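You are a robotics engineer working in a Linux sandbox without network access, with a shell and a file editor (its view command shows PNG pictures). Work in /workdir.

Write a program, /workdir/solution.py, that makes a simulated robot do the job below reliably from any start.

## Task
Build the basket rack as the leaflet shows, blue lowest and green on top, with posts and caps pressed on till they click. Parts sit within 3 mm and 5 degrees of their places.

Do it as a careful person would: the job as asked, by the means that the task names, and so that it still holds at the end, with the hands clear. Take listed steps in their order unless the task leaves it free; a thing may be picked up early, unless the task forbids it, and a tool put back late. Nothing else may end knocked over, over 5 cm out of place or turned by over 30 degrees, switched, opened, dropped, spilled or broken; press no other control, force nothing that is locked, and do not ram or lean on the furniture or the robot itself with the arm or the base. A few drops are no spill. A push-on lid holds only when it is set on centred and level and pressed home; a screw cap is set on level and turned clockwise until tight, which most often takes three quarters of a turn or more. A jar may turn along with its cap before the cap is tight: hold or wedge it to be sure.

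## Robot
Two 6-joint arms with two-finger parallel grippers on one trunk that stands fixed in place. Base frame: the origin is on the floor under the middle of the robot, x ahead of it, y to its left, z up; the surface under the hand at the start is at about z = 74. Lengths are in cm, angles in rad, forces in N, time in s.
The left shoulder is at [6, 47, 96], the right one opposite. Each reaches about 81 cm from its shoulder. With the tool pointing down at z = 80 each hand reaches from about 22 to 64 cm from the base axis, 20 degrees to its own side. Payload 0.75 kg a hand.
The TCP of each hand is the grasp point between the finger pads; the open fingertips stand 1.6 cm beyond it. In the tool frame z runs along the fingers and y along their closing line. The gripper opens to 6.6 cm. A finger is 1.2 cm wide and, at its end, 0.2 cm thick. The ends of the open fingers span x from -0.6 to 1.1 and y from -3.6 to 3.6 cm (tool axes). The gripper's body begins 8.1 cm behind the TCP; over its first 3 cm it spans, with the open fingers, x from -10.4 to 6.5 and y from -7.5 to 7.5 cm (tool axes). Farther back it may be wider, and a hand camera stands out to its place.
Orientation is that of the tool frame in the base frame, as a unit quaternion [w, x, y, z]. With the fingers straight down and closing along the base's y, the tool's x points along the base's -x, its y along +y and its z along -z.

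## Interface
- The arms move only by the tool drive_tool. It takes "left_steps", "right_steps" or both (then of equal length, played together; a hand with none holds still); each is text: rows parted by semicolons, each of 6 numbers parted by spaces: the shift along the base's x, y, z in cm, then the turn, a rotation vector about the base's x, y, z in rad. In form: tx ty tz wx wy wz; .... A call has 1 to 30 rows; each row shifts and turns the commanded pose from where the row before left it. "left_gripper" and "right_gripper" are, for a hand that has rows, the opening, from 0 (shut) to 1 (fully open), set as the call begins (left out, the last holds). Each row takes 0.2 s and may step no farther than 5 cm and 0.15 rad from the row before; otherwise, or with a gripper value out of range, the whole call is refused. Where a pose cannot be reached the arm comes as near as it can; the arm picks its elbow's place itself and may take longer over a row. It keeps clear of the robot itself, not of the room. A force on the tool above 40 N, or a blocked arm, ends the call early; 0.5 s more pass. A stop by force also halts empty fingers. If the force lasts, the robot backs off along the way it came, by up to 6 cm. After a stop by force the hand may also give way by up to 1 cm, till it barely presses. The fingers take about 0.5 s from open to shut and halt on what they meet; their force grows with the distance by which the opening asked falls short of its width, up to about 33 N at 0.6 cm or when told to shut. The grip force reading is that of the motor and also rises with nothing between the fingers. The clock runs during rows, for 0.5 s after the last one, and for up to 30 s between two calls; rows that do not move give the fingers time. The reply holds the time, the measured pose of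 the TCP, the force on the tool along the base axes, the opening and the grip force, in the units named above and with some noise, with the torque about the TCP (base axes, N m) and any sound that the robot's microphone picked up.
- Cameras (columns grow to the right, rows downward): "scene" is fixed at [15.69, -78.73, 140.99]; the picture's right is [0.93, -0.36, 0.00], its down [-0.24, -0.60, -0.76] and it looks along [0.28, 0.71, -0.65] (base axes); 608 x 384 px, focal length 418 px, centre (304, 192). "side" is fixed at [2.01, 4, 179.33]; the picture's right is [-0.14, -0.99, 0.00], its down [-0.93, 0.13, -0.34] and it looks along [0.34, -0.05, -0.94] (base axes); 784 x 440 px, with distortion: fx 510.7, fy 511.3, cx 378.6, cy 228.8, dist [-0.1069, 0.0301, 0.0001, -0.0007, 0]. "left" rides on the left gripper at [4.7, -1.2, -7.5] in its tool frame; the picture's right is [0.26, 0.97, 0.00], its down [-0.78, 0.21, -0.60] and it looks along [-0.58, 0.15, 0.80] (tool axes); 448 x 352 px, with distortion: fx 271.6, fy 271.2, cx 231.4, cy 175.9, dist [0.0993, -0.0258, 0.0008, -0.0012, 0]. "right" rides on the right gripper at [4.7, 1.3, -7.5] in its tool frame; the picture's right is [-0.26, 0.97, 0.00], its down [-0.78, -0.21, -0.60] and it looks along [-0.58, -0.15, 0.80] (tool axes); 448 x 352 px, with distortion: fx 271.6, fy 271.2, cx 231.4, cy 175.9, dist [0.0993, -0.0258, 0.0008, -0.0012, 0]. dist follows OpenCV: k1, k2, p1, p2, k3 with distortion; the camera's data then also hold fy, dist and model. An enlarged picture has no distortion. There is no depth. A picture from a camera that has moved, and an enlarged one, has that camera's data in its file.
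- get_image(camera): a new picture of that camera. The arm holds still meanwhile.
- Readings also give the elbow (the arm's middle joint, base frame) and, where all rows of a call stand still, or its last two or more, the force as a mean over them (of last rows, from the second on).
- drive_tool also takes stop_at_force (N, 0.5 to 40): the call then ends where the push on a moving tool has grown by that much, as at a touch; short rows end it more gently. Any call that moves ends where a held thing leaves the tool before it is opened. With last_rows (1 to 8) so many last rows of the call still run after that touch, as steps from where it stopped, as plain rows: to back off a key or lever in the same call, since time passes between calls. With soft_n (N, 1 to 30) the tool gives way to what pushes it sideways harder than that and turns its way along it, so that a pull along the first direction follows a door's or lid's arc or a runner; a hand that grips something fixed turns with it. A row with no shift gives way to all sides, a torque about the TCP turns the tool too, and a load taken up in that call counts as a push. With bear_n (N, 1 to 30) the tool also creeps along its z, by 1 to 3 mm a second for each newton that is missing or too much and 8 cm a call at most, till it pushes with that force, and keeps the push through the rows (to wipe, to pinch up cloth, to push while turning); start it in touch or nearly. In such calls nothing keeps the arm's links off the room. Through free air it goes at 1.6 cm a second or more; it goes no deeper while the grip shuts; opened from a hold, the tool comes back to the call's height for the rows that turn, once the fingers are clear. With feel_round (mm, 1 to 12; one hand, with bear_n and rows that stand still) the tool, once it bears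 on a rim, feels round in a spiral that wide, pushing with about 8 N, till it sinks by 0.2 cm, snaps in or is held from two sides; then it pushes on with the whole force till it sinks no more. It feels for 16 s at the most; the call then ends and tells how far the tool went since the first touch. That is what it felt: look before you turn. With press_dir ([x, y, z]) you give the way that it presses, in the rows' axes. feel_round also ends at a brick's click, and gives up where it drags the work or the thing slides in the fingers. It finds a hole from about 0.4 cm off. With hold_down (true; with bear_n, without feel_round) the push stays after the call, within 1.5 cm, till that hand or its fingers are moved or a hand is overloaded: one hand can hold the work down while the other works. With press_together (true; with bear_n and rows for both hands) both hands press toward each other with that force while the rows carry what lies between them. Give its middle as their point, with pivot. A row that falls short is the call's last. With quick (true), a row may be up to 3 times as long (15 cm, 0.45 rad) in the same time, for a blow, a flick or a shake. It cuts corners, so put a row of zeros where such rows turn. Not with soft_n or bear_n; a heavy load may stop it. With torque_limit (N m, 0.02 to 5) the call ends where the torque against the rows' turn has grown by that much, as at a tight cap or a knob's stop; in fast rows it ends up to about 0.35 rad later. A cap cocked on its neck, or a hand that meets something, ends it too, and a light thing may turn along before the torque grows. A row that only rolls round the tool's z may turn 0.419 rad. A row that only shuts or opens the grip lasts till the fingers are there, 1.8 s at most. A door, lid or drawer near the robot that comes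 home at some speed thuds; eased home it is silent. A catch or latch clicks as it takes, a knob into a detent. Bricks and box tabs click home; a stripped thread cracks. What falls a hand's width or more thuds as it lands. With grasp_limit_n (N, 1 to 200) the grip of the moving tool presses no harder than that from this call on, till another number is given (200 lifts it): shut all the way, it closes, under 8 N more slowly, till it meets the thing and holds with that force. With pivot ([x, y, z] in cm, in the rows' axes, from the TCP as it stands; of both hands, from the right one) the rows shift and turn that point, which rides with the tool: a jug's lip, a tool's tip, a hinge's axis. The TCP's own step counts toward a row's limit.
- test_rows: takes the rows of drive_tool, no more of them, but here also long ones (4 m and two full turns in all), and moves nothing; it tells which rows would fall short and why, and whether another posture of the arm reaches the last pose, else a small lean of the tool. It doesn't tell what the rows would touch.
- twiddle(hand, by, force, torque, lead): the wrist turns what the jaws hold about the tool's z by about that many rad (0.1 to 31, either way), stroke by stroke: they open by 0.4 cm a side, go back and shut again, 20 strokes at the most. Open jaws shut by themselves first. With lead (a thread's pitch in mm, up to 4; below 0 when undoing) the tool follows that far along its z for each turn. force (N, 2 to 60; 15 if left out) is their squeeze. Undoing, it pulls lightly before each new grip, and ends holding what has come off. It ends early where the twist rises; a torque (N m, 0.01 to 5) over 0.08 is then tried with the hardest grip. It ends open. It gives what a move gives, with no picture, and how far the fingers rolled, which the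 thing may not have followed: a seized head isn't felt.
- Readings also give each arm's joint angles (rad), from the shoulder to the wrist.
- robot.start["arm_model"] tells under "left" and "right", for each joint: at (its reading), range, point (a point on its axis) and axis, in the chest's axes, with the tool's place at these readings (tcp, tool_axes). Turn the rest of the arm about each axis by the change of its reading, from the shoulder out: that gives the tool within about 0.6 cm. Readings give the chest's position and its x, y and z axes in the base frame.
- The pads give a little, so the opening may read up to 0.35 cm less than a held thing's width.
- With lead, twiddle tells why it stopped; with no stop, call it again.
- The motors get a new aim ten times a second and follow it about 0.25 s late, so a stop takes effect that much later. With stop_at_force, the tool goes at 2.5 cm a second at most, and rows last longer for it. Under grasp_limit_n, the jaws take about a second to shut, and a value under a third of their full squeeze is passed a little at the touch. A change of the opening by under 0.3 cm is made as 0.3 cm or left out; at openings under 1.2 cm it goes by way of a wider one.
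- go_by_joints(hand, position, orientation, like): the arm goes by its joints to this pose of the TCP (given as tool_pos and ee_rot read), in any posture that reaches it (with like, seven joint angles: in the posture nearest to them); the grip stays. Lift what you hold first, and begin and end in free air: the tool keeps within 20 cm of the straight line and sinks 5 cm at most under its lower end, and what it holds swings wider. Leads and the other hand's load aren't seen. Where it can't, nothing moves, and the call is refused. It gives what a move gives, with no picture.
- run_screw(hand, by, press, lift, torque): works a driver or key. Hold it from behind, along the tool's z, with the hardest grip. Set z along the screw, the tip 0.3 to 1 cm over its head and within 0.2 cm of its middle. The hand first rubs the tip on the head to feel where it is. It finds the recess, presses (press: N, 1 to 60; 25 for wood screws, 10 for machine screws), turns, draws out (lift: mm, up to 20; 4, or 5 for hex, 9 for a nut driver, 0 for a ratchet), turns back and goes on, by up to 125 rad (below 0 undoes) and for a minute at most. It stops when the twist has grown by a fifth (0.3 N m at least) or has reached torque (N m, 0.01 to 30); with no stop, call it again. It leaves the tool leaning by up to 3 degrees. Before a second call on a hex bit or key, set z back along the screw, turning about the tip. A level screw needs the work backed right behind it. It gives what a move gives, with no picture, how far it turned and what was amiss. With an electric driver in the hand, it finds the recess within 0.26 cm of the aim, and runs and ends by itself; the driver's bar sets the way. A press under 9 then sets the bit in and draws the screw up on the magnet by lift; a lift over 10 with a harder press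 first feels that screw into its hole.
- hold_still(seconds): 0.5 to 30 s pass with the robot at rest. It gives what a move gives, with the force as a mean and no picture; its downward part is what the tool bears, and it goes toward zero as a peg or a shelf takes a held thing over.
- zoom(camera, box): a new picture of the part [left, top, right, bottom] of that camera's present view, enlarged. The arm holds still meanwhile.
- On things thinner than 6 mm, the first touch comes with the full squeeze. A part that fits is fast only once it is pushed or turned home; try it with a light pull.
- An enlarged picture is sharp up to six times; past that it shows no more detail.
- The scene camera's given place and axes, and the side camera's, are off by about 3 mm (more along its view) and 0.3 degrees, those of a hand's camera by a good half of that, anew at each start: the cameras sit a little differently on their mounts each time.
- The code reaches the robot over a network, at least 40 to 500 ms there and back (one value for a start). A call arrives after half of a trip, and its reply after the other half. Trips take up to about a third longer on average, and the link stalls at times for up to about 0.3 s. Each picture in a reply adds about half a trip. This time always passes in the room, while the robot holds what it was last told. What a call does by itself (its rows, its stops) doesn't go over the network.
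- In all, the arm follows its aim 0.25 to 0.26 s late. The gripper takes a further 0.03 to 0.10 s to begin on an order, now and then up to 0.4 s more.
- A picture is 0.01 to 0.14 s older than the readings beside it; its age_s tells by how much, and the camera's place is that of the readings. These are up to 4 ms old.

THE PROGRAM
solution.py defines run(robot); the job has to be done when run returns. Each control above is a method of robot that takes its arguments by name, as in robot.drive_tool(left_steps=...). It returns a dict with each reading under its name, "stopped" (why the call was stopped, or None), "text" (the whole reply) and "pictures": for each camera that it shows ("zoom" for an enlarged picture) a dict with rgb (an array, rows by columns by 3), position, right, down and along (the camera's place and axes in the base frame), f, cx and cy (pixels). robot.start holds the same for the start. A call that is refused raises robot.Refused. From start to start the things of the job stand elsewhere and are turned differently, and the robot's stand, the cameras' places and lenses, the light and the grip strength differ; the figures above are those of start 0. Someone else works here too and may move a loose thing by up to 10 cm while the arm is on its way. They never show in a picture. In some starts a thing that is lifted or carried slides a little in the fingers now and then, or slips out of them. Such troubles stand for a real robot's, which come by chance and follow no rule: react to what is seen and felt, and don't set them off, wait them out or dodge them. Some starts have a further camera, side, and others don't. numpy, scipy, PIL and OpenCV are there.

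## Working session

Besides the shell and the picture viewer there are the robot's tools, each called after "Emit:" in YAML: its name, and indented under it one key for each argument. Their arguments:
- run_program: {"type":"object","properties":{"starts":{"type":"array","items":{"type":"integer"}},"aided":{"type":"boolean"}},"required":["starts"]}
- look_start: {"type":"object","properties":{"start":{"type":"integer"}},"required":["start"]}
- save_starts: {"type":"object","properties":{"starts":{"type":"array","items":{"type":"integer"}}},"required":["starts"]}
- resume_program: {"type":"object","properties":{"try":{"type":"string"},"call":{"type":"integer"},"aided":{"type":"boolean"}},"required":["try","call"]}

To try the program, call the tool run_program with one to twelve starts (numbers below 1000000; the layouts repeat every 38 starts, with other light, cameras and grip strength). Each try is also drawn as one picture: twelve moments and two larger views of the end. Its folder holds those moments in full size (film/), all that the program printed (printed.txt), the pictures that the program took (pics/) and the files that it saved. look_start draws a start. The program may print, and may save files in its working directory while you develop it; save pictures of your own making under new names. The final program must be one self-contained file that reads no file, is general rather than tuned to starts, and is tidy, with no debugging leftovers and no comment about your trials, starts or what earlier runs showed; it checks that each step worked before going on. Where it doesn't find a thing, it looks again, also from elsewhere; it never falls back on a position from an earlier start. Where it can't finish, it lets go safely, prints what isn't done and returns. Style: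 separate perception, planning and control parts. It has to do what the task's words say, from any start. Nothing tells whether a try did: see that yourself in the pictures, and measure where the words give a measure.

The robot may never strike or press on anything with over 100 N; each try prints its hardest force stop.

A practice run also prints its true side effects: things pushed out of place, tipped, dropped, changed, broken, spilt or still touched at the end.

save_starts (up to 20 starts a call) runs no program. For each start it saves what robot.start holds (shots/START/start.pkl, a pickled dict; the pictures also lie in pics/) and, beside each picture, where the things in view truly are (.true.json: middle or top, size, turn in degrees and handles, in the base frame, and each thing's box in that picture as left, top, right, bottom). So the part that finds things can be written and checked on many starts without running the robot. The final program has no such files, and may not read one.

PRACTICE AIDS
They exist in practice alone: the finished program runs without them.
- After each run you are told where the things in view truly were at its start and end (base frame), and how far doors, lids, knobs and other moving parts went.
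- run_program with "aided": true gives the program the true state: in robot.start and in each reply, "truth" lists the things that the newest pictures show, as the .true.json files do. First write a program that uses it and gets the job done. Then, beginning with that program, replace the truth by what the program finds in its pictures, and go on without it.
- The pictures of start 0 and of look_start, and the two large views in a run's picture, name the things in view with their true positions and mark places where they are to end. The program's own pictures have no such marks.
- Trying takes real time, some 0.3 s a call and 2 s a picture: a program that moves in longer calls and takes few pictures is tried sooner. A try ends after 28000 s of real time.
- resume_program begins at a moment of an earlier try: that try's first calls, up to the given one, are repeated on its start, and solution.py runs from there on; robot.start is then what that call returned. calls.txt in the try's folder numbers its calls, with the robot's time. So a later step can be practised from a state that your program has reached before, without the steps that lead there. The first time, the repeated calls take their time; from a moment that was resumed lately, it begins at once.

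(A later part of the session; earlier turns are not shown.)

```bash
cd /workdir && cp -r src tmp/src_v9 2>/dev/null; cat src/a0_head.py src/b0_kin.py src/b1_model.py src/c0_shapes.py src/c1_parts.py
```

```text
"""Builds the three-tier basket rack of the leaflet with two soft arms.

Perception fits shape models of the parts to picture edges, planning searches
grasps and paths with a model of the arms, and control steers a held part on to
its seat by what the hand's camera sees. Lengths are in cm, angles in rad.
"""
import collections
import copy
import functools
import heapq
import itertools
import math
import os

os.environ.setdefault("OPENBLAS_NUM_THREADS", "1")

import cv2
import numpy as np

cv2.setNumThreads(1)


# =============================================================================
# Geometry
# =============================================================================

X_AXIS, Y_AXIS, UP = np.eye(3)
norm = np.linalg.norm


def unit(v):
    return v / (norm(v, axis=-1, keepdims=True) + 1e-12)


def wrap(angle, period=2 * math.pi):
    return (angle + period / 2) % period - period / 2


def rotation(vector):
    """Rotation matrix of a rotation vector."""
    return cv2.Rodrigues(np.asarray(vector, float))[0]


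def rotation_vector(matrix):
    half = 0.5 * np.array([matrix[2, 1] - matrix[1, 2], matrix[0, 2] - matrix[2, 0],
                           matrix[1, 0] - matrix[0, 1]])
    if half @ half < 1e-7 and np.trace(matrix) > 0:
        return half
    return cv2.Rodrigues(np.ascontiguousarray(matrix))[0].ravel()


def frame(position=(0, 0, 0), axes=None):
    """Homogeneous 4 x 4 pose."""
    pose = np.eye(4)
    pose[:3, 3] = position
    if axes is not None:
        pose[:3, :3] = axes
    return pose


def turn_y(angle):
    c, s = math.cos(angle), math.sin(angle)
    return np.array([[c, 0, s, 0], [0, 1, 0, 0], [-s, 0, c, 0], [0, 0, 0, 1.0]])


def turn_z(angle):
    c, s = math.cos(angle), math.sin(angle)
    return np.array([[c, -s, 0, 0], [s, c, 0, 0], [0, 0, 1, 0], [0, 0, 0, 1.0]])


def inverse(pose):
    return frame(-pose[:3, :3].T @ pose[:3, 3], pose[:3, :3].T)


def apply(pose, points):
    return np.asarray(points, float) @ pose[:3, :3].T + pose[:3, 3]


def shifted(pose, offset):
    return frame(pose[:3, 3] + offset, pose[:3, :3])


def nudged(pose, step):
    """The pose shifted by step[:3] and turned about its own origin by step[3:]."""
    return frame(pose[:3, 3] + step[:3], rotation(step[3:]) @ pose[:3, :3])


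def difference(pose, origin):
    """The step with which nudged() takes origin to pose."""
    return np.concatenate([pose[:3, 3] - origin[:3, 3],
                           rotation_vector(pose[:3, :3] @ origin[:3, :3].T)])


def orthonormal(matrix):
    u, _, vt = np.linalg.svd(matrix)
    return u @ vt


def heading(vector):
    return math.atan2(vector[1], vector[0])


def swing(source, target):
    """The smallest rotation that takes one unit vector to another."""
    axis = np.cross(source, target)
    return rotation(unit(axis) * math.atan2(norm(axis), source @ target))


# =============================================================================
# Model of the arms
# =============================================================================

SIDES = ("left", "right")
UPPER_ARM = (5.955, 0.0, 30.0)
FOREARM = 30.0
HAND_LENGTH = 19.97
FULL_OPENING = 6.6
JOINT_LOW = np.array([-3.05, -1.81, 0.04, -3.05, -1.83, -3.05])
JOINT_HIGH = np.array([3.05, 1.22, 3.10, 3.05, 2.19, 3.05])
POINTING_DOWN = turn_y(math.pi)


class Chain:
    """Kinematics of an arm: waist, shoulder, elbow, forearm roll, wrist bend, wrist roll."""

    def __init__(self, shoulder):
        self.shoulder = np.asarray(shoulder, float)

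    def links(self, q):
        """Frames after each of the six joints, then the tool's."""
        waist = frame(self.shoulder) @ turn_z(q[0])
        upper = waist @ turn_y(q[1])
        fore = upper @ frame(UPPER_ARM) @ turn_y(q[2])
        rolled = fore @ frame((0, 0, FOREARM)) @ turn_z(q[3])
        wrist = rolled @ turn_y(q[4])
        hand = wrist @ turn_z(q[5])
        return waist, upper, fore, rolled, wrist, hand, hand @ frame((0, 0, HAND_LENGTH))

    def tool(self, q):
        return self.links(q)[-1]

    def axes(self, q):
        """A point on each joint's axis, the axes' directions, and the tool's pose."""
        links = self.links(q)
        points = np.array([link[:3, 3] for link in links[:6]])
        directions = np.array([link[:3, k] for link, k in zip(links, (2, 1, 1, 2, 1, 2))])
        return points, directions, links[-1]

    def jacobian(self, q):
        points, directions, tool = self.axes(q)
        return np.vstack([np.cross(directions, tool[:3, 3] - points).T, directions.T])

    def joints(self, pose, near=None):
        """Elbow-up joint angles for a tool pose, or None where it is out of reach."""
        wrist = pose[:3, 3] - HAND_LENGTH * pose[:3, 2] - self.shoulder
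        upper, kink = math.hypot(*UPPER_ARM), math.atan2(UPPER_ARM[0], UPPER_ARM[2])
        cosine = (wrist @ wrist - upper ** 2 - FOREARM ** 2) / (2 * upper * FOREARM)
        if abs(cosine) > 1:
            return None
        bend = math.acos(cosine)
        lean = (math.atan2(math.hypot(*wrist[:2]), wrist[2])
                - math.atan2(FOREARM * math.sin(bend), upper + FOREARM * cosine))
        m = (turn_z(heading(wrist)) @ turn_y(lean + bend)).T @ pose
        q = np.array([heading(wrist), lean - kink, bend + kink, math.atan2(m[1, 2], m[0, 2]),
                      math.atan2(math.hypot(m[0, 2], m[1, 2]), m[2, 2]),
                      math.atan2(m[2, 1], -m[2, 0])])
        if near is None:
            return q
        options = (near + wrap(q - near), near + wrap(flipped_wrist(q) - near))
        return min(options, key=lambda option: np.abs(option - near).sum())


def flipped_wrist(q):
    """The other set of wrist angles that gives the same tool pose."""
    return np.array([q[0], q[1], q[2], wrap(q[3] + math.pi), -q[4], wrap(q[5] + math.pi)])


# Link number, mass in kg and centre of mass in the link's frame.
LINK_MASSES = ((1, 0.8, (2, 0, 22)), (2, 0.32, (0, 0, 10)), (3, 0.41, (0, 0, -5)),
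               (4, 0.12, (0, 0, 4.5)), (5, 0.6, (-1.5, 0, 10)))


class ArmModel(Chain):
    """An arm's nominal chain, with a fitted account of how the real arm differs from it.

    Joint angles are "read" as the motors tell them or "true" as the links stand.
    """

    def __init__(self, side, start):
        given = start["arm_model"][side]
        super().__init__(np.round(np.add(start["chest position"], given["point"][1]), 1))
        self.side = side
        self.signs = np.array([-1, 1, 1, -1, 1, -1] if side == "left" else [1] * 6)
        tool = self.tool(self.from_readings(given["at"]))
        self.mount = inverse(tool) @ camera_pose(start["pictures"][side])
        # Joint offsets, their give under torque, the base's shift and tilt, the camera's seat.
        self.errors = Unknown([0.02] * 3 + [0.05] * 3 + [1e-5, 4e-4, 1e-3, 4e-3, 3e-3, 8e-3]
                              + [0.6, 0.25, 0.12, 0.004, 0.008, 1e-5] + [0.14] * 3 + [0.003] * 3)

    def from_readings(self, angles):
        return np.asarray(angles, float)[[0, 1, 3, 4, 5, 6]] * self.signs

    def gravity(self, q):
        """Torque of the arm's weight about each joint, in N m."""
        links = self.links(q)
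        points, directions, _ = self.axes(q)
        torque = np.zeros(6)
        for k, mass, centre in LINK_MASSES:
            lever = apply(links[k], centre) - points[:k + 1]
            torque[:k + 1] += 0.0981 * mass * (directions[:k + 1, 1] * lever[:, 0]
                                               - directions[:k + 1, 0] * lever[:, 1])
        return torque

    def base(self, errors=None):
        """The motion that takes the nominal chain to where the real one stands."""
        errors = self.errors.value if errors is None else errors
        return nudged(frame(self.shoulder), errors[12:18]) @ frame(-self.shoulder)

    def offsets(self, q):
        """True less read joint angles."""
        return self.errors.value[:6] + self.errors.value[6:12] * self.gravity(q)

    def true_tool(self, true_q):
        return self.base() @ self.tool(true_q)

    def true_joints(self, pose, near=None):
        return self.joints(inverse(self.base()) @ pose, near)

    def true_mount(self, errors=None):
        errors = self.errors.value if errors is None else errors
        return nudged(self.mount, errors[18:])

    def camera_placement(self, read_q):
        torque = self.gravity(read_q)
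        return Placement(lambda e: self.base(e) @ self.tool(read_q + e[:6] + e[6:12] * torque)
                         @ self.true_mount(e), self.errors)


# =============================================================================
# Shapes
# =============================================================================

BLOCK_EDGES = np.array([(i, i | bit) for bit in (1, 2, 4) for i in range(8) if not i & bit])
BLOCK_FACES = [[i for i in range(8) if bool(i & bit) == side]
               for bit in (1, 2, 4) for side in (False, True)]


def block(xs, ys, zs):
    """The eight corners of a box."""
    return np.array(list(itertools.product(xs, ys, zs)), float)


def taper(near, far):
    """The eight corners of a solid between two rectangles, each given as (xs, ys, z)."""
    return np.array([(end[0][i], end[1][j], end[2])
                     for i in (0, 1) for j in (0, 1) for end in (near, far)], float)


class Shape:
    """A union of convex solids.

    blocks: six-sided solids by their corners; cones: (x, y, z0, z1, r0, r1)
    about an upright axis; domes: (x, y, z0, z1, r), half an ellipsoid.
    """

    def __init__(self, blocks=(), cones=(), domes=()):
        self.blocks = np.array(blocks, float).reshape(-1, 8, 3)
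        self.cones = np.array(cones, float).reshape(-1, 6)
        self.domes = np.array(domes, float).reshape(-1, 5)
        faces = self.blocks[:, BLOCK_FACES]
        normals = unit(np.cross(faces[:, :, 3] - faces[:, :, 0], faces[:, :, 2] - faces[:, :, 1]))
        outward = faces.mean(2) - self.blocks.mean(1)[:, None]
        self.normals = normals * np.sign((normals * outward).sum(-1, keepdims=True))
        self.offsets = (self.normals * faces.mean(2)).sum(-1)
        # Round solids as (x, y, z0, z1, a, b, c) with radius^2 = a z^2 + 2 b z + c.
        rounds, boxes = [], list(self.blocks)
        for x, y, z0, z1, r0, r1 in self.cones:
            slope, r = (r1 - r0) / (z1 - z0), max(r0, r1)
            base = r0 - slope * z0
            rounds.append((x, y, z0, z1, slope ** 2, slope * base, base ** 2))
            boxes.append(block((x - r, x + r), (y - r, y + r), (z0, z1)))
        for x, y, z0, z1, r in self.domes:
            k = (r / (z1 - z0)) ** 2
            rounds.append((x, y, z0, z1, -k, k * z0, r * r - k * z0 * z0))
            boxes.append(block((x - r, x + r), (y - r, y + r), (z0, z1)))
        self.rounds = np.array(rounds, float).reshape(-1, 7)
        self.lows, self.highs = np.min(boxes, axis=1), np.max(boxes, axis=1)
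        self.corners = block(*zip(self.lows.min(0), self.highs.max(0)))
        self.middle = self.corners.mean(0)
        self.radius = norm(self.corners[0] - self.middle)
        self._creases = {}
        ring = np.array([turn_z(angle)[:3, 0] for angle in np.arange(12) * math.pi / 6])
        vertices = [self.blocks.reshape(-1, 3)]
        for x, y, z0, z1, r0, r1 in self.cones:
            vertices += [(x, y, z0) + r0 * ring, (x, y, z1) + r1 * ring]
        for x, y, z0, z1, r in self.domes:
            vertices += [(x, y, z0 + 0.7 * (z1 - z0)) + 0.71 * r * ring, [(x, y, z1)]]
        self.vertices = np.vstack(vertices)

    def creases(self, spacing):
        """Points along the sharp edges, and the edges' directions there."""
        level = round(2 * math.log2(spacing))
        if level not in self._creases:
            spacing = 2 ** (level / 2)
            points, tangents = [], []
            for start, end in self.blocks[:, BLOCK_EDGES].reshape(-1, 2, 3):
                count = max(1, round(norm(end - start) / spacing))
                points.append(start + np.outer((np.arange(count) + 0.5) / count, end - start))
                tangents.append(np.tile(unit(end - start), (count, 1)))
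            rings = {(x, y, z, r) for x, y, z0, z1, r0, r1 in self.cones
                     for z, r in ((z0, r0), (z1, r1))}
            for x, y, z, r in sorted(rings):
                angles = np.linspace(0, 2 * math.pi, max(10, round(6.3 * r / spacing)), False)
                radial = np.stack([np.cos(angles), np.sin(angles), 0 * angles], 1)
                points.append((x, y, z) + r * radial)
                tangents.append(np.cross(UP, radial))
            self._creases[level] = np.vstack(points), np.vstack(tangents)
        return self._creases[level]

    def contour(self, eye, spacing):
        """Points and directions of every line that may show as an edge from the eye."""
        points, tangents = ([item] for item in self.creases(spacing))
        for x, y, z0, z1, r0, r1 in self.cones:
            span = math.hypot(eye[0] - x, eye[1] - y)
            at_eye = r0 + (r1 - r0) * (eye[2] - z0) / (z1 - z0)
            if abs(at_eye) >= span:
                continue
            count = max(1, round((z1 - z0) / spacing))
            for sign in (-1, 1):
                angle = math.atan2(eye[1] - y, eye[0] - x) + sign * math.acos(at_eye / span)
                c, s = math.cos(angle), math.sin(angle)
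                run = np.array([(r1 - r0) * c, (r1 - r0) * s, z1 - z0])
                points.append((x + r0 * c, y + r0 * s, z0)
                              + ((np.arange(count) + 0.5) / count)[:, None] * run)
                tangents.append(np.broadcast_to(run / math.hypot(*run), (count, 3)))
        for x, y, z0, z1, r in self.domes:
            scale = np.array([r, r, z1 - z0])
            toward = (eye - (x, y, z0)) / scale
            first = unit(np.cross(toward, (0.01, 0.02, 1.0)))
            second = unit(np.cross(toward, first))
            angles = np.linspace(0, 2 * math.pi, max(14, round(6.3 * r / spacing)), False)[:, None]
            rim = (toward / (toward @ toward) + math.sqrt(max(0, 1 - 1 / (toward @ toward)))
                   * (np.cos(angles) * first + np.sin(angles) * second))
            upper = rim[:, 2] > 0
            points.append((x, y, z0) + rim[upper] * scale)
            tangents.append(unit((np.cos(angles) * second - np.sin(angles) * first)[upper] * scale))
        return np.vstack(points), np.vstack(tangents)

    def cast(self, eye, rays):
        """For each ray, the multiple of it at which it meets the shape, and the normal there."""
        depth, normal = np.full(len(rays), np.inf), np.zeros((len(rays), 3))
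        index = np.arange(len(rays))
        with np.errstate(divide="ignore", invalid="ignore"):
            if len(self.blocks):
                slope = self.normals @ rays.T
                crossing = (self.offsets - self.normals @ eye)[..., None] / slope
                entries = np.where(slope < 0, crossing, -np.inf)
                enter, leave = entries.max(1), np.where(slope > 0, crossing, np.inf).min(1)
                enter[(enter > leave) | (enter < 0)] = np.inf
                first = enter.argmin(0)
                depth = enter[first, index]
                normal = self.normals[first, entries[first, :, index].argmax(1)]
            if len(self.rounds):
                x, y, z0, z1, a, b, c = self.rounds.T[..., None]
                ex, ey, ez = eye[0] - x, eye[1] - y, eye[2]
                dx, dy, dz = rays.T
                qa = dx * dx + dy * dy - a * dz * dz
                qb = ex * dx + ey * dy - (a * ez + b) * dz
                qc = ex * ex + ey * ey - (a * ez + 2 * b) * ez - c
                low, high = (z0 - ez) / dz, (z1 - ez) / dz
                near, far = np.minimum(low, high), np.maximum(low, high)
                on_end = (qa * near + 2 * qb) * near + qc <= 0
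                enter = np.where(on_end, near, (-qb - np.sqrt(qb * qb - qa * qc)) / qa)
                enter[~((enter >= near) & (enter <= far) & (enter > 0))] = np.inf
                first = enter.argmin(0)
                won = np.flatnonzero(enter[first, index] < depth)
                first = first[won]
                depth[won] = enter[first, won]
                hit, solid = eye + depth[won, None] * rays[won], self.rounds[first]
                side = np.column_stack([hit[:, :2] - solid[:, :2],
                                        -solid[:, 4] * hit[:, 2] - solid[:, 5]])
                normal[won] = np.where(on_end[first, won, None],
                                       -np.sign(rays[won, 2:]) * UP, unit(side))
        return depth, normal

    def distance(self, points):
        """Distance of points from the shape, taking each solid as a box or a cylinder."""
        middle, half = (self.lows + self.highs) / 2, (self.highs - self.lows) / 2
        dx, dy, dz = (np.abs(points[:, k] - middle[:, k, None]) for k in range(3))
        count = len(self.blocks)
        dx[count:], dy[count:] = np.hypot(dx[count:], dy[count:]), 0
        dx, dy, dz = dx - half[:, :1], dy - half[:, 1:2], dz - half[:, 2:]
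        outside = np.sqrt(np.maximum(dx, 0) ** 2 + np.maximum(dy, 0) ** 2 + np.maximum(dz, 0) ** 2)
        return (outside + np.minimum(np.maximum(np.maximum(dx, dy), dz), 0)).min(0)


TABLE = 74.0
WORK_AREA = np.array([[17.0, -68.0], [80.0, 62.0]])
CORNERS = np.array([(9.4, 6.4), (9.4, -6.4), (-9.4, -6.4), (-9.4, 6.4)])
BASKET_HEIGHT = 4.5
FLOOR = 0.4
POST_LENGTH = 7.0
POST_RADIUS = 1.05
PEG_LENGTH = 1.2


def inside_work_area(points):
    return np.all((points[..., :2] > WORK_AREA[0]) & (points[..., :2] < WORK_AREA[1]), axis=-1)


def pegged_column(x, y, height, radius):
    return [(x, y, 0, height, radius, radius), (x, y, height, height + 1.03, 0.6, 0.6),
            (x, y, height + 1.03, height + PEG_LENGTH, 0.6, 0.44)]


def basket_shape():
    """Origin under the middle, x along the long walls."""
    blocks, cones = [block((-9.5, 9.5), (-6.5, 6.5), (0.02, FLOOR))], []
    for s in (-1, 1):
        blocks.append(block((s * 9.27, s * 9.55), (-6.4, 6.4), (0, 4.45)))
        blocks.append(block((-9.4, 9.4), (s * 6.27, s * 6.55), (0, 4.45)))
    for (x, y), (sx, sy) in zip(CORNERS, np.sign(CORNERS)):
        blocks.append(block((sx * 0.2, sx * 0.5), (sy * 5.76, y), (0.1, 3.8)))
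        cones += pegged_column(x, y, BASKET_HEIGHT, 1.1)
    return Shape(blocks, cones)


def cup_shape():
    """Origin under the middle, the hook toward +y."""
    blocks = [block((-2.55, 2.55), ys, (0, 4.95)) for ys in ((-2.53, -2.28), (1.58, 1.83))]
    blocks += [block((s * 2.53, s * 2.78), (-2.28, 1.58), (0, 4.95)) for s in (-1, 1)]
    blocks += [block((-2.6, 2.6), (-2.35, 1.65), (0.02, 0.25)),
               block((-2, 2), (1.7, 2.58), (4.7, 4.96)), block((-2, 2), (2.29, 2.58), (3.25, 4.7))]
    return Shape(blocks, [(x, y, 0, 4.95, 0.3, 0.3) for x in (-2.47, 2.47) for y in (-2.22, 1.52)])


SHAPES = {
    "basket": basket_shape(),
    "cup": cup_shape(),
    "post": Shape(cones=pegged_column(0, 0, POST_LENGTH, POST_RADIUS)),
    "cap": Shape(cones=[(0, 0, 0, 1.65, 1.05, 1.05)], domes=[(0, 0, 1.65, 2.43, 1.05)]),
    "divider": Shape([block((-6.15, 6.15), (-0.15, 0.15), (0, 3.97)),
                      block((-4.9, 4.9), (-0.8, 0.8), (0, 0.22))]),
}


KIT = {("basket", "blue"): 1, ("basket", "pink"): 1, ("basket", "green"): 1, ("cup", "yellow"): 2,
       ("divider", "yellow"): 1, ("post", "white"): 8, ("cap", "white"): 4}


def resting(kind, turn):
    """Pose of a part so turned that it rests on z = 0 with its middle over the origin."""
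    shape, pose = SHAPES[kind], frame(axes=rotation(turn))
    return shifted(pose, -np.r_[apply(pose, shape.middle)[:2], apply(pose, shape.vertices)[:, 2].min()])


QUARTER = math.pi / 2
# The ways a part can rest, the usual one first, each with the yaw after which it looks the same.
RESTS = {kind: [(resting(kind, turn), period * math.pi) for turn, period in ways] for kind, ways in {
    "basket": [((0, 0, 0), 1)],
    "post": [((0, QUARTER, 0), 2), ((0, 0, 0), 0)],
    "cap": [((0, 0, 0), 0), ((0, QUARTER, 0), 2)],
    "divider": [((0, 0, 0), 1), ((QUARTER + 0.17, 0, 0), 2)],
    "cup": [((0, 0, 0), 2), ((QUARTER, 0, 0), 2), ((0.22 - QUARTER, 0, 0), 2), ((0, QUARTER, 0), 2),
            ((0, -QUARTER, 0), 2), ((0, math.pi, 0), 2)],
}.items()}


def finger_shape(opening, margin=0.0):
    """Both fingers in the tool frame, grown by a margin."""
    gap, m = opening / 2, margin
    return Shape([taper(((-0.25 - m, 0.75 + m), (s * (gap - m), s * (gap + 0.2 + m)), 1.6 + m),
                        ((-2.8 - m, 2.5 + m), (s * (gap + 0.7 - m), s * (gap + 3.3 + m)), -5.2))
                  for s in (-1, 1)])


HAND = Shape([block((-2.2, 3.2), (-7.6, 7.6), (-10.3, -7.3)), block((3.2, 6.7), (-2.9, 2.9), (-10.0, -6.7)),
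              block((-4.0, 1.8), (-2.4, 2.4), (-13.5, -10.3)), block((-11.7, -2.2), (-2.4, 2.4), (-14.0, -8.6))],
             [(0, 0, -23.0, -13.5, 3.5, 3.5)])
ARM_LINK = Shape(cones=[(0, 0, -3.0, 33.0, 4.2, 4.2)])
PEDESTAL = Shape(cones=[(0, 0, -14.0, -4.0, 10.5, 10.5), (0, 0, -4.0, 4.0, 7.0, 7.0)])
PLATFORM = Shape([block((-30.0, 17.8), (-61.0, 61.0), (60.0, 83.5))])     # on which the arms stand


def arm_solids(model, q):
    """Shapes and poses of an arm's parts, without the fingers."""
    base, links = model.base(), model.links(q)
    return [(HAND, base @ links[6]), (ARM_LINK, base @ links[2]),
            (ARM_LINK, base @ links[1] @ turn_y(0.1)), (PEDESTAL, base @ links[0])]


TIER = BASKET_HEIGHT + POST_LENGTH


def corner_seats(height):
    return [frame((x, y, height)) for x, y in CORNERS]


# The leaflet's steps: kind, colour and seats in the blue basket's frame.
STEPS = [
    ("basket", "blue", [np.eye(4)]),
    ("post", "white", corner_seats(BASKET_HEIGHT)),
    ("basket", "pink", [frame((0, 0, TIER))]),
    ("post", "white", corner_seats(TIER + BASKET_HEIGHT)),
    ("basket", "green", [frame((0, 0, 2 * TIER))]),
    ("cap", "white", corner_seats(2 * TIER + BASKET_HEIGHT)),
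    ("divider", "yellow", [frame((0, 0, 2 * TIER + FLOOR)) @ turn_z(QUARTER)]),
    ("cup", "yellow", [frame((s * 11.43, 0, 2 * TIER - 0.28)) @ turn_z(s * QUARTER) for s in (-1, 1)]),
]
```

```bash
cd /workdir && cat src/d0_vision.py
```

```text
# =============================================================================
# Perception: pictures, edges and pose fitting
# =============================================================================

# Hue of each colour as an angle in the plane of log colour ratios, its spread and its least saturation.
HUES = {"pink": (-0.35, 0.48, 0.14), "yellow": (0.95, 0.28, 0.42),
        "green": (2.45, 0.48, 0.13), "blue": (-2.85, 0.48, 0.17)}
GREYS = {"white": (0.17, 60), "grey": (0.21, 42)}      # greatest saturation and least brightness
EDGE_SPACING = 5.0      # px between the points at which an edge is measured


class Unknown:
    """Numbers to be fitted, with a Gaussian belief about them."""

    def __init__(self, spread):
        self.value = np.zeros(len(spread))
        self.expected = self.value.copy()
        self.information = np.diag(1 / np.square(np.asarray(spread, float)))
        self.covariance = np.diag(np.square(spread))


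class Placement:
    """A pose that is a function of unknowns."""

    def __init__(self, function, *unknowns):
        self.function, self.unknowns = function, unknowns

    @classmethod
    def fixed(cls, pose):
        return cls(lambda: pose)

    @classmethod
    def near(cls, pose, spread, pivot=None):
        """Free to shift along and turn about the axes of a pivot frame, by so much each."""
        pivot = frame(pose[:3, 3]) if pivot is None else pivot
        rest, free = inverse(pivot) @ pose, np.flatnonzero(spread)

        def function(values):
            step = np.zeros(6)
            step[free] = values
            return pivot @ frame(step[:3], rotation(step[3:])) @ rest
        return cls(function, Unknown(np.asarray(spread, float)[free]))

    def then(self, other):
        """The placement of something that is placed in this one's frame."""
        count = len(self.unknowns)
        return Placement(lambda *v: self.function(*v[:count]) @ other.function(*v[count:]),
                         *self.unknowns, *other.unknowns)

    def pose(self):
        return self.function(*(unknown.value for unknown in self.unknowns))

    def motions(self):
        """For each unknown, the twists about the base's origin that its numbers cause."""
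        values = [unknown.value for unknown in self.unknowns]
        back, result = inverse(self.function(*values)), []
        for k, value in enumerate(values):
            change = np.array([self.function(*values[:k], value + step, *values[k + 1:]) @ back
                               for step in 1e-6 * np.eye(len(value))]) * 1e6
            result.append((self.unknowns[k], change[:, (0, 1, 2, 2, 0, 1), (3, 3, 3, 1, 2, 0)].T))
        return result

    def uncertainty(self):
        """Standard deviations of the position and of the orientation, each along its worst axis."""
        to_origin = np.eye(6)
        to_origin[:3, 3:] = np.cross(np.eye(3), self.pose()[:3, 3]).T
        covariance = sum((to_origin @ twists @ unknown.covariance @ twists.T @ to_origin.T
                          for unknown, twists in self.motions()), np.zeros((6, 6)))
        return tuple(math.sqrt(np.linalg.eigvalsh(covariance[k:k + 3, k:k + 3])[-1]) for k in (0, 3))


class Body:
    """A thing with a shape, a colour and a pose in the base frame."""

    def __init__(self, kind, colour, pose):
        self.kind, self.colour, self.shape = kind, colour, SHAPES[kind]
        self.raised = False     # off the table, white can be darker than what is behind it
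        self.set_pose(pose)

    def set_pose(self, pose):
        self.pose, self.placement = pose, Placement.fixed(pose)

    @property
    def middle(self):
        return apply(self.pose, self.shape.middle)


def chroma(rgb, cast=(0.0, 0.0)):
    """Two log colour ratios that don't change with brightness."""
    log = np.log(rgb + 6.0)
    red, green, blue = log[..., 0], log[..., 1], log[..., 2]
    return red - 0.5 * (green + blue) - cast[0], 0.866 * (green - blue) - cast[1]


def has_colour(rgb, colour, cast):
    """Which pixels have that colour."""
    a, b = chroma(rgb, cast)
    if colour in GREYS:
        saturation, brightness = GREYS[colour]
        return (a * a + b * b < saturation ** 2) & (rgb[..., 1] > brightness)
    hue, spread, saturation = HUES[colour]
    if colour == "yellow":      # it pales where it is overexposed
        saturation = saturation * np.where(rgb[..., 0] > 240, 0.7, 1)
    along, across = a * math.cos(hue) + b * math.sin(hue), b * math.cos(hue) - a * math.sin(hue)
    return (along > saturation) & (np.abs(across) < spread * along) & (rgb.sum(-1) > 100)


def camera_pose(picture):
    axes = np.column_stack([picture["right"], picture["down"], picture["along"]])
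    return frame(picture["position"], orthonormal(axes))


class View:
    """An undistorted picture with its camera's placement and what blocks its sight."""

    def __init__(self, picture, placement=None, cast=None):
        self.rgb = np.ascontiguousarray(picture["rgb"], np.uint8)
        self.focal, self.centre = float(picture["f"]), np.array([picture["cx"], picture["cy"]]) - 0.5
        self.size = np.array(self.rgb.shape[1::-1])
        self.placement = placement or Placement.fixed(camera_pose(picture))
        self.pose = self.placement.pose()
        self.cast = table_level(self)[1] if cast is None else cast
        self.name = None
        self.screens = []       # (shape, pose in the camera's frame)

    def frozen(self):
        """The same view with its camera held where it has been fitted."""
        view = copy.copy(self)
        view.placement = Placement.fixed(self.pose)
        return view

    def project(self, points):
        """Pixels and depths of points in the base frame."""
        local = (np.asarray(points) - self.pose[:3, 3]) @ self.pose[:3, :3]
        depth = np.maximum(local[..., 2], 1e-3)
        return self.centre + self.focal * local[..., :2] / depth[..., None], depth

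    def rays(self, pixels):
        """Directions in the base frame, of unit depth, through pixels."""
        flat = (np.asarray(pixels) - self.centre) / self.focal
        return flat @ self.pose[:3, :2].T + self.pose[:3, 2]

    def on_level(self, pixels, height):
        rays = self.rays(pixels)
        return self.pose[:3, 3] + rays * ((height - self.pose[2, 3]) / np.minimum(rays[..., 2:], -1e-3))

    def contains(self, pixels, margin=0):
        return np.all((pixels >= margin) & (pixels <= self.size - 1 - margin), axis=-1)

    def may_show(self, body):
        local = apply(inverse(self.pose), body.middle)
        low, high = -self.centre / self.focal, (self.size - self.centre) / self.focal
        outside = np.r_[(low * local[2] - local[:2]) / np.hypot(low, 1),
                        (local[:2] - high * local[2]) / np.hypot(high, 1)]
        return outside.max() < body.shape.radius

    def sample(self, pixels):
        pixels = np.asarray(pixels, np.float32)
        grid = pixels.reshape(len(pixels), -1, 2)
        colours = cv2.remap(self.rgb, grid, None, cv2.INTER_LINEAR, borderMode=cv2.BORDER_REPLICATE)
        return colours.reshape(pixels.shape[:-1] + (3,)).astype(np.float32)

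    def trace(self, pixels, bodies):
        """What the model shows at pixels: index of the body (-1 none, -2 screen), depth, normal."""
        rays, eye = self.rays(pixels), self.pose[:3, 3]
        directions = unit(rays)
        owner, depth = np.full(len(rays), -1), np.full(len(rays), 1e4)
        normal = np.zeros((len(rays), 3))
        solids = [(k, body.shape, body.pose) for k, body in enumerate(bodies)]
        solids += [(-2, shape, self.pose @ pose) for shape, pose in self.screens]
        for k, shape, pose in solids:
            toward, axes = apply(pose, shape.middle) - eye, pose[:3, :3]
            close = np.flatnonzero(toward @ toward - (directions @ toward) ** 2 < shape.radius ** 2)
            if len(close):
                reach, facing = shape.cast((eye - pose[:3, 3]) @ axes, rays[close] @ axes)
                won = reach < depth[close]
                close = close[won]
                owner[close], depth[close], normal[close] = k, reach[won], facing[won] @ axes.T
        return owner, depth, normal


class Sighting:
    """The edges of one body that should show in one view, and where they were found."""

    def __init__(self, view, body, points, tangents, outline):
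        self.view, self.body = view, body
        self.points, self.tangents, self.outline = points, tangents, outline
        self.across = self.targets = self.found = None

    def search(self, reach):
        """Looks for each edge up to so many pixels to either side of where it is expected."""
        view, colour = self.view, self.body.colour
        pixels, along, self.across, _ = edge_pixels(view, self.body.pose, self.points, self.tangents)
        steps = np.arange(-reach - 3, reach + 4)
        line = pixels[:, None] + steps[:, None] * self.across[:, None]
        profile = view.sample(line[:, None] + np.array([-1.3, 0, 1.3])[:, None, None]
                              * along[:, None, None]).mean(1)
        contrast = norm(profile[:, 2:] - profile[:, :-2], axis=-1)
        before, strength, after = contrast[:, 1:-3], contrast[:, 2:-2], contrast[:, 3:-1]
        shaded = colour == "white" and self.body.raised
        own = has_colour(profile, "grey" if shaded else colour, view.cast)
        inside, outside = own[:, :-6], own[:, 6:]
        if colour == "white":
            lighter = np.log((profile[:, :-6] + 1) / (profile[:, 6:] + 1))
            border = inside & (~outside | (norm(lighter, axis=-1) > 0.11 if shaded else lighter.mean(-1) > 0.18))
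        else:
            border = (inside | own[:, 1:-5]) & ~outside
        valid = np.where(self.outline[:, None], border, inside & outside & (reach <= 3))
        valid &= (strength >= before) & (strength > after) & (strength > 9)
        valid &= view.contains(line[:, 3:-3], 3)
        score = valid * np.sqrt(strength) * np.exp(-0.5 * (steps[3:-3] / reach) ** 2)
        pick = np.arange(len(pixels)), score.argmax(1)
        curve = np.maximum(2 * strength[pick] - before[pick] - after[pick], 1e-3)
        offset = pick[1] - reach + 0.5 * (after[pick] - before[pick]) / curve
        self.found = valid[pick]
        self.targets = pixels + np.where(self.found, offset, 0)[:, None] * self.across

    def errors(self):
        pixels, _ = self.view.project(apply(self.body.pose, self.points))
        return ((self.targets - pixels) * self.across).sum(1)

    def equations(self, tolerance):
        """Robust normal equations for a twist of the body against the camera."""
        view = self.view
        points = apply(self.body.pose, self.points)
        pixels, depth = view.project(points)
        errors = ((self.targets - pixels) * self.across).sum(1)
        local = np.column_stack([self.across * view.focal,
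                                 -(self.across * (pixels - view.centre)).sum(1)]) / depth[:, None]
        slope = local @ view.pose[:3, :3].T
        rows = np.hstack([slope, np.cross(points, slope)])
        noise = 0.8 ** 2 + (0.025 * view.focal / depth) ** 2
        weight = self.found * np.where(self.outline, 1.0, 0.4) / noise
        weight = weight / (1 + (errors / tolerance) ** 2) ** 2
        return rows.T @ (rows * weight[:, None]), rows.T @ (weight * errors)

    def matched(self, tolerance=1.5):
        """For each point of the outline, whether the picture has its edge there."""
        return (self.found & (np.abs(self.errors()) < tolerance))[self.outline]


def edge_pixels(view, pose, points, tangents):
    """Pixels of a body's edge points, the directions along and across the edge, and depths."""
    pixels, depth = view.project(apply(pose, points))
    along = unit(view.project(apply(pose, points + 0.01 * tangents))[0] - pixels)
    return pixels, along, along[:, ::-1] * (1, -1), depth


def expected_edges(view, subjects, scene):
    """Sightings of the subjects' edges that nothing in the scene hides from the view."""
    scene = [body for body in dict.fromkeys([*subjects, *scene]) if view.may_show(body)]
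    candidates, probes = [], []
    for k, body in enumerate(scene):
        if body not in subjects:
            continue
        eye = apply(inverse(body.pose), view.pose[:3, 3])
        spacing = EDGE_SPACING * max(norm(eye - body.shape.middle), 6.0) / view.focal
        points, tangents = body.shape.contour(eye, max(spacing, 0.012 * body.shape.radius))
        pixels, _, across, depth = edge_pixels(view, body.pose, points, tangents)
        keep = view.contains(pixels, 4) & (depth > 1.5)
        if keep.any():
            candidates.append((k, body, points[keep], tangents[keep], depth[keep]))
            probes += [pixels[keep] + side * across[keep] for side in (-0.3, 0.3, -3.0, 3.0)]
    if not candidates:
        return []
    traced, start, sightings = view.trace(np.vstack(probes), scene), 0, []
    for k, body, points, tangents, depth in candidates:
        owner, reach, normal = (item[start:start + 4 * len(points)].reshape(4, len(points), *item.shape[1:])
                                for item in traced)
        start += 4 * len(points)
        slack = 0.05 + 1.5 * np.sqrt(0.6 * depth / view.focal)
        visible = (((owner[:2] == k) & (np.abs(reach[:2] - depth) < slack)).any(0)
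                   & (reach[:2] > depth - slack).all(0)
                   & ~((owner != k) & (reach < depth - slack)).any(0))
        alike = np.array([other.colour == body.colour for other in scene] + [False, False])[owner]
        outline = (alike[0] & ~alike[1] & ~alike[3]) | (alike[1] & ~alike[0] & ~alike[2])
        crease = alike.all(0) & ((normal[0] * normal[1]).sum(1) < 0.6)
        keep = visible & (outline | crease)
        if keep.sum() >= 4:
            tangents = np.where(alike[0, :, None], tangents, -tangents)
            sightings.append(Sighting(view, body, points[keep], tangents[keep], outline[keep]))
    return sightings


def observe(views, subjects, scene, reach):
    sightings = [s for view in views for s in expected_edges(view, subjects, scene)]
    for sighting in sightings:
        sighting.search(reach)
    return sightings


def solve(sightings, tolerances):
    """Fits the unknowns in the placements of the sightings' views and bodies to the found edges."""
    items = list(dict.fromkeys(item for s in sightings for item in (s.view, s.body)))
    unknowns = list(dict.fromkeys(u for item in items for u in item.placement.unknowns))
    if not unknowns:
        return
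    ends = np.cumsum([0] + [len(unknown.value) for unknown in unknowns])
    slots = {u: np.arange(start, end) for u, start, end in zip(unknowns, ends, ends[1:])}
    motions = {item: np.zeros((6, ends[-1])) for item in items}
    for item in items:
        item.pose = item.placement.pose()
        for unknown, twists in item.placement.motions():
            motions[item][:, slots[unknown]] += twists
    for tolerance in tolerances:
        matrix, vector = np.zeros((ends[-1], ends[-1])), np.zeros(ends[-1])
        for unknown, slot in slots.items():
            matrix[np.ix_(slot, slot)] = unknown.information
            vector[slot] = unknown.information @ (unknown.expected - unknown.value)
        for sighting in sightings:
            motion = motions[sighting.body] - motions[sighting.view]
            used = np.flatnonzero(motion.any(0))
            square, pull = sighting.equations(tolerance)
            matrix[np.ix_(used, used)] += motion[:, used].T @ square @ motion[:, used]
            vector[used] += motion[:, used].T @ pull
        covariance = np.linalg.inv(matrix)
        step = covariance @ vector
        for unknown, slot in slots.items():
            unknown.value = unknown.value + step[slot]
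            unknown.covariance = covariance[np.ix_(slot, slot)]
        for item in items:
            item.pose = item.placement.pose()


def adjust(views, subjects, scene=(), reaches=(10, 5, 3, 2)):
    """Finds the subjects' edges and fits to them, again and again with a shrinking reach."""
    for item in (*views, *subjects):
        item.pose = item.placement.pose()
    for reach in reaches:
        sightings = observe(views, subjects, scene, reach)
        solve(sightings, (1.2 * reach, 0.7 * reach, 0.5 * reach))
    return sightings


def support(sightings, body):
    """The share of a body's expected outline that the pictures bear out, and its point count."""
    matches = [s.matched() for s in sightings if s.body is body]
    count = sum(len(match) for match in matches)
    return sum(match.sum() for match in matches) / max(count, 1), count


def table_level(view):
    """Brightness of the bare table in a view, with its colour cast."""
    rgb = view.rgb[::6, ::6].astype(np.float32)
    rows, columns = np.mgrid[:view.size[1]:6, :view.size[0]:6]
    spots = view.on_level(np.stack([columns, rows], -1), TABLE)
    a, b = chroma(rgb)
    bare = (np.hypot(a, b) < 0.2) & (rgb[..., 1] > 55)
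    on_top = bare & inside_work_area(spots)
    bare = on_top if on_top.sum() > 50 else bare
    if not bare.any():
        return 100.0, (0.0, 0.0)
    return np.median(rgb[bare].mean(1)), (np.median(a[bare]), np.median(b[bare]))


def colour_masks(view):
    """For each of the parts' colours, the pixels that have it."""
    rgb = cv2.GaussianBlur(view.rgb, (3, 3), 0.7).astype(np.float32)
    masks = {colour: has_colour(rgb, colour, view.cast) for colour in (*HUES, "white")}
    masks["white"] &= rgb.mean(-1) > 1.33 * table_level(view)[0]
    return masks


def best_aim(view, bodies, span):
    """The turn of the camera, up to span about each axis, that lays the bodies on their colours."""
    screens, view.screens = view.screens, []
    grid = np.mgrid[-40:view.size[0] + 40:6, -40:view.size[1] + 40:6].reshape(2, -1).T
    owner = view.trace(grid, bodies)[0]
    view.screens = screens
    masks = colour_masks(view)
    dark = view.rgb.max(-1) < 60
    votes = np.array([cv2.GaussianBlur(np.where(mask, 1, np.where(dark, 0.1, -0.6)).astype(np.float32),
                                       (0, 0), 2) for mask in masks.values()])
    votes[:, (0, -1)] = votes[:, :, (0, -1)] = 0.1
    layer = np.array([list(masks).index(bodies[k].colour) for k in owner[owner >= 0]], int)
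    weight = 1 / np.sqrt(np.bincount(layer, minlength=1)[layer] + 10.0)
    rays = view.rays(grid[owner >= 0]) @ view.pose[:3, :3]
    best = np.zeros(3)
    for size, count in ((span, 11), (span / 5, 7)):
        steps = np.linspace(-size, size, count)
        turns = best + np.array(list(itertools.product(steps, steps, steps[1::2])))
        turned = rays @ np.array([rotation(turn) for turn in turns])
        pixels = np.clip(view.centre + view.focal * turned[..., :2] / turned[..., 2:] + 0.5,
                         0, view.size - 1).astype(int)
        best = turns[np.argmax(votes[layer, pixels[..., 1], pixels[..., 0]] @ weight
                               - norm(turns, axis=1))]
    return view.pose[:3, :3] @ best
```

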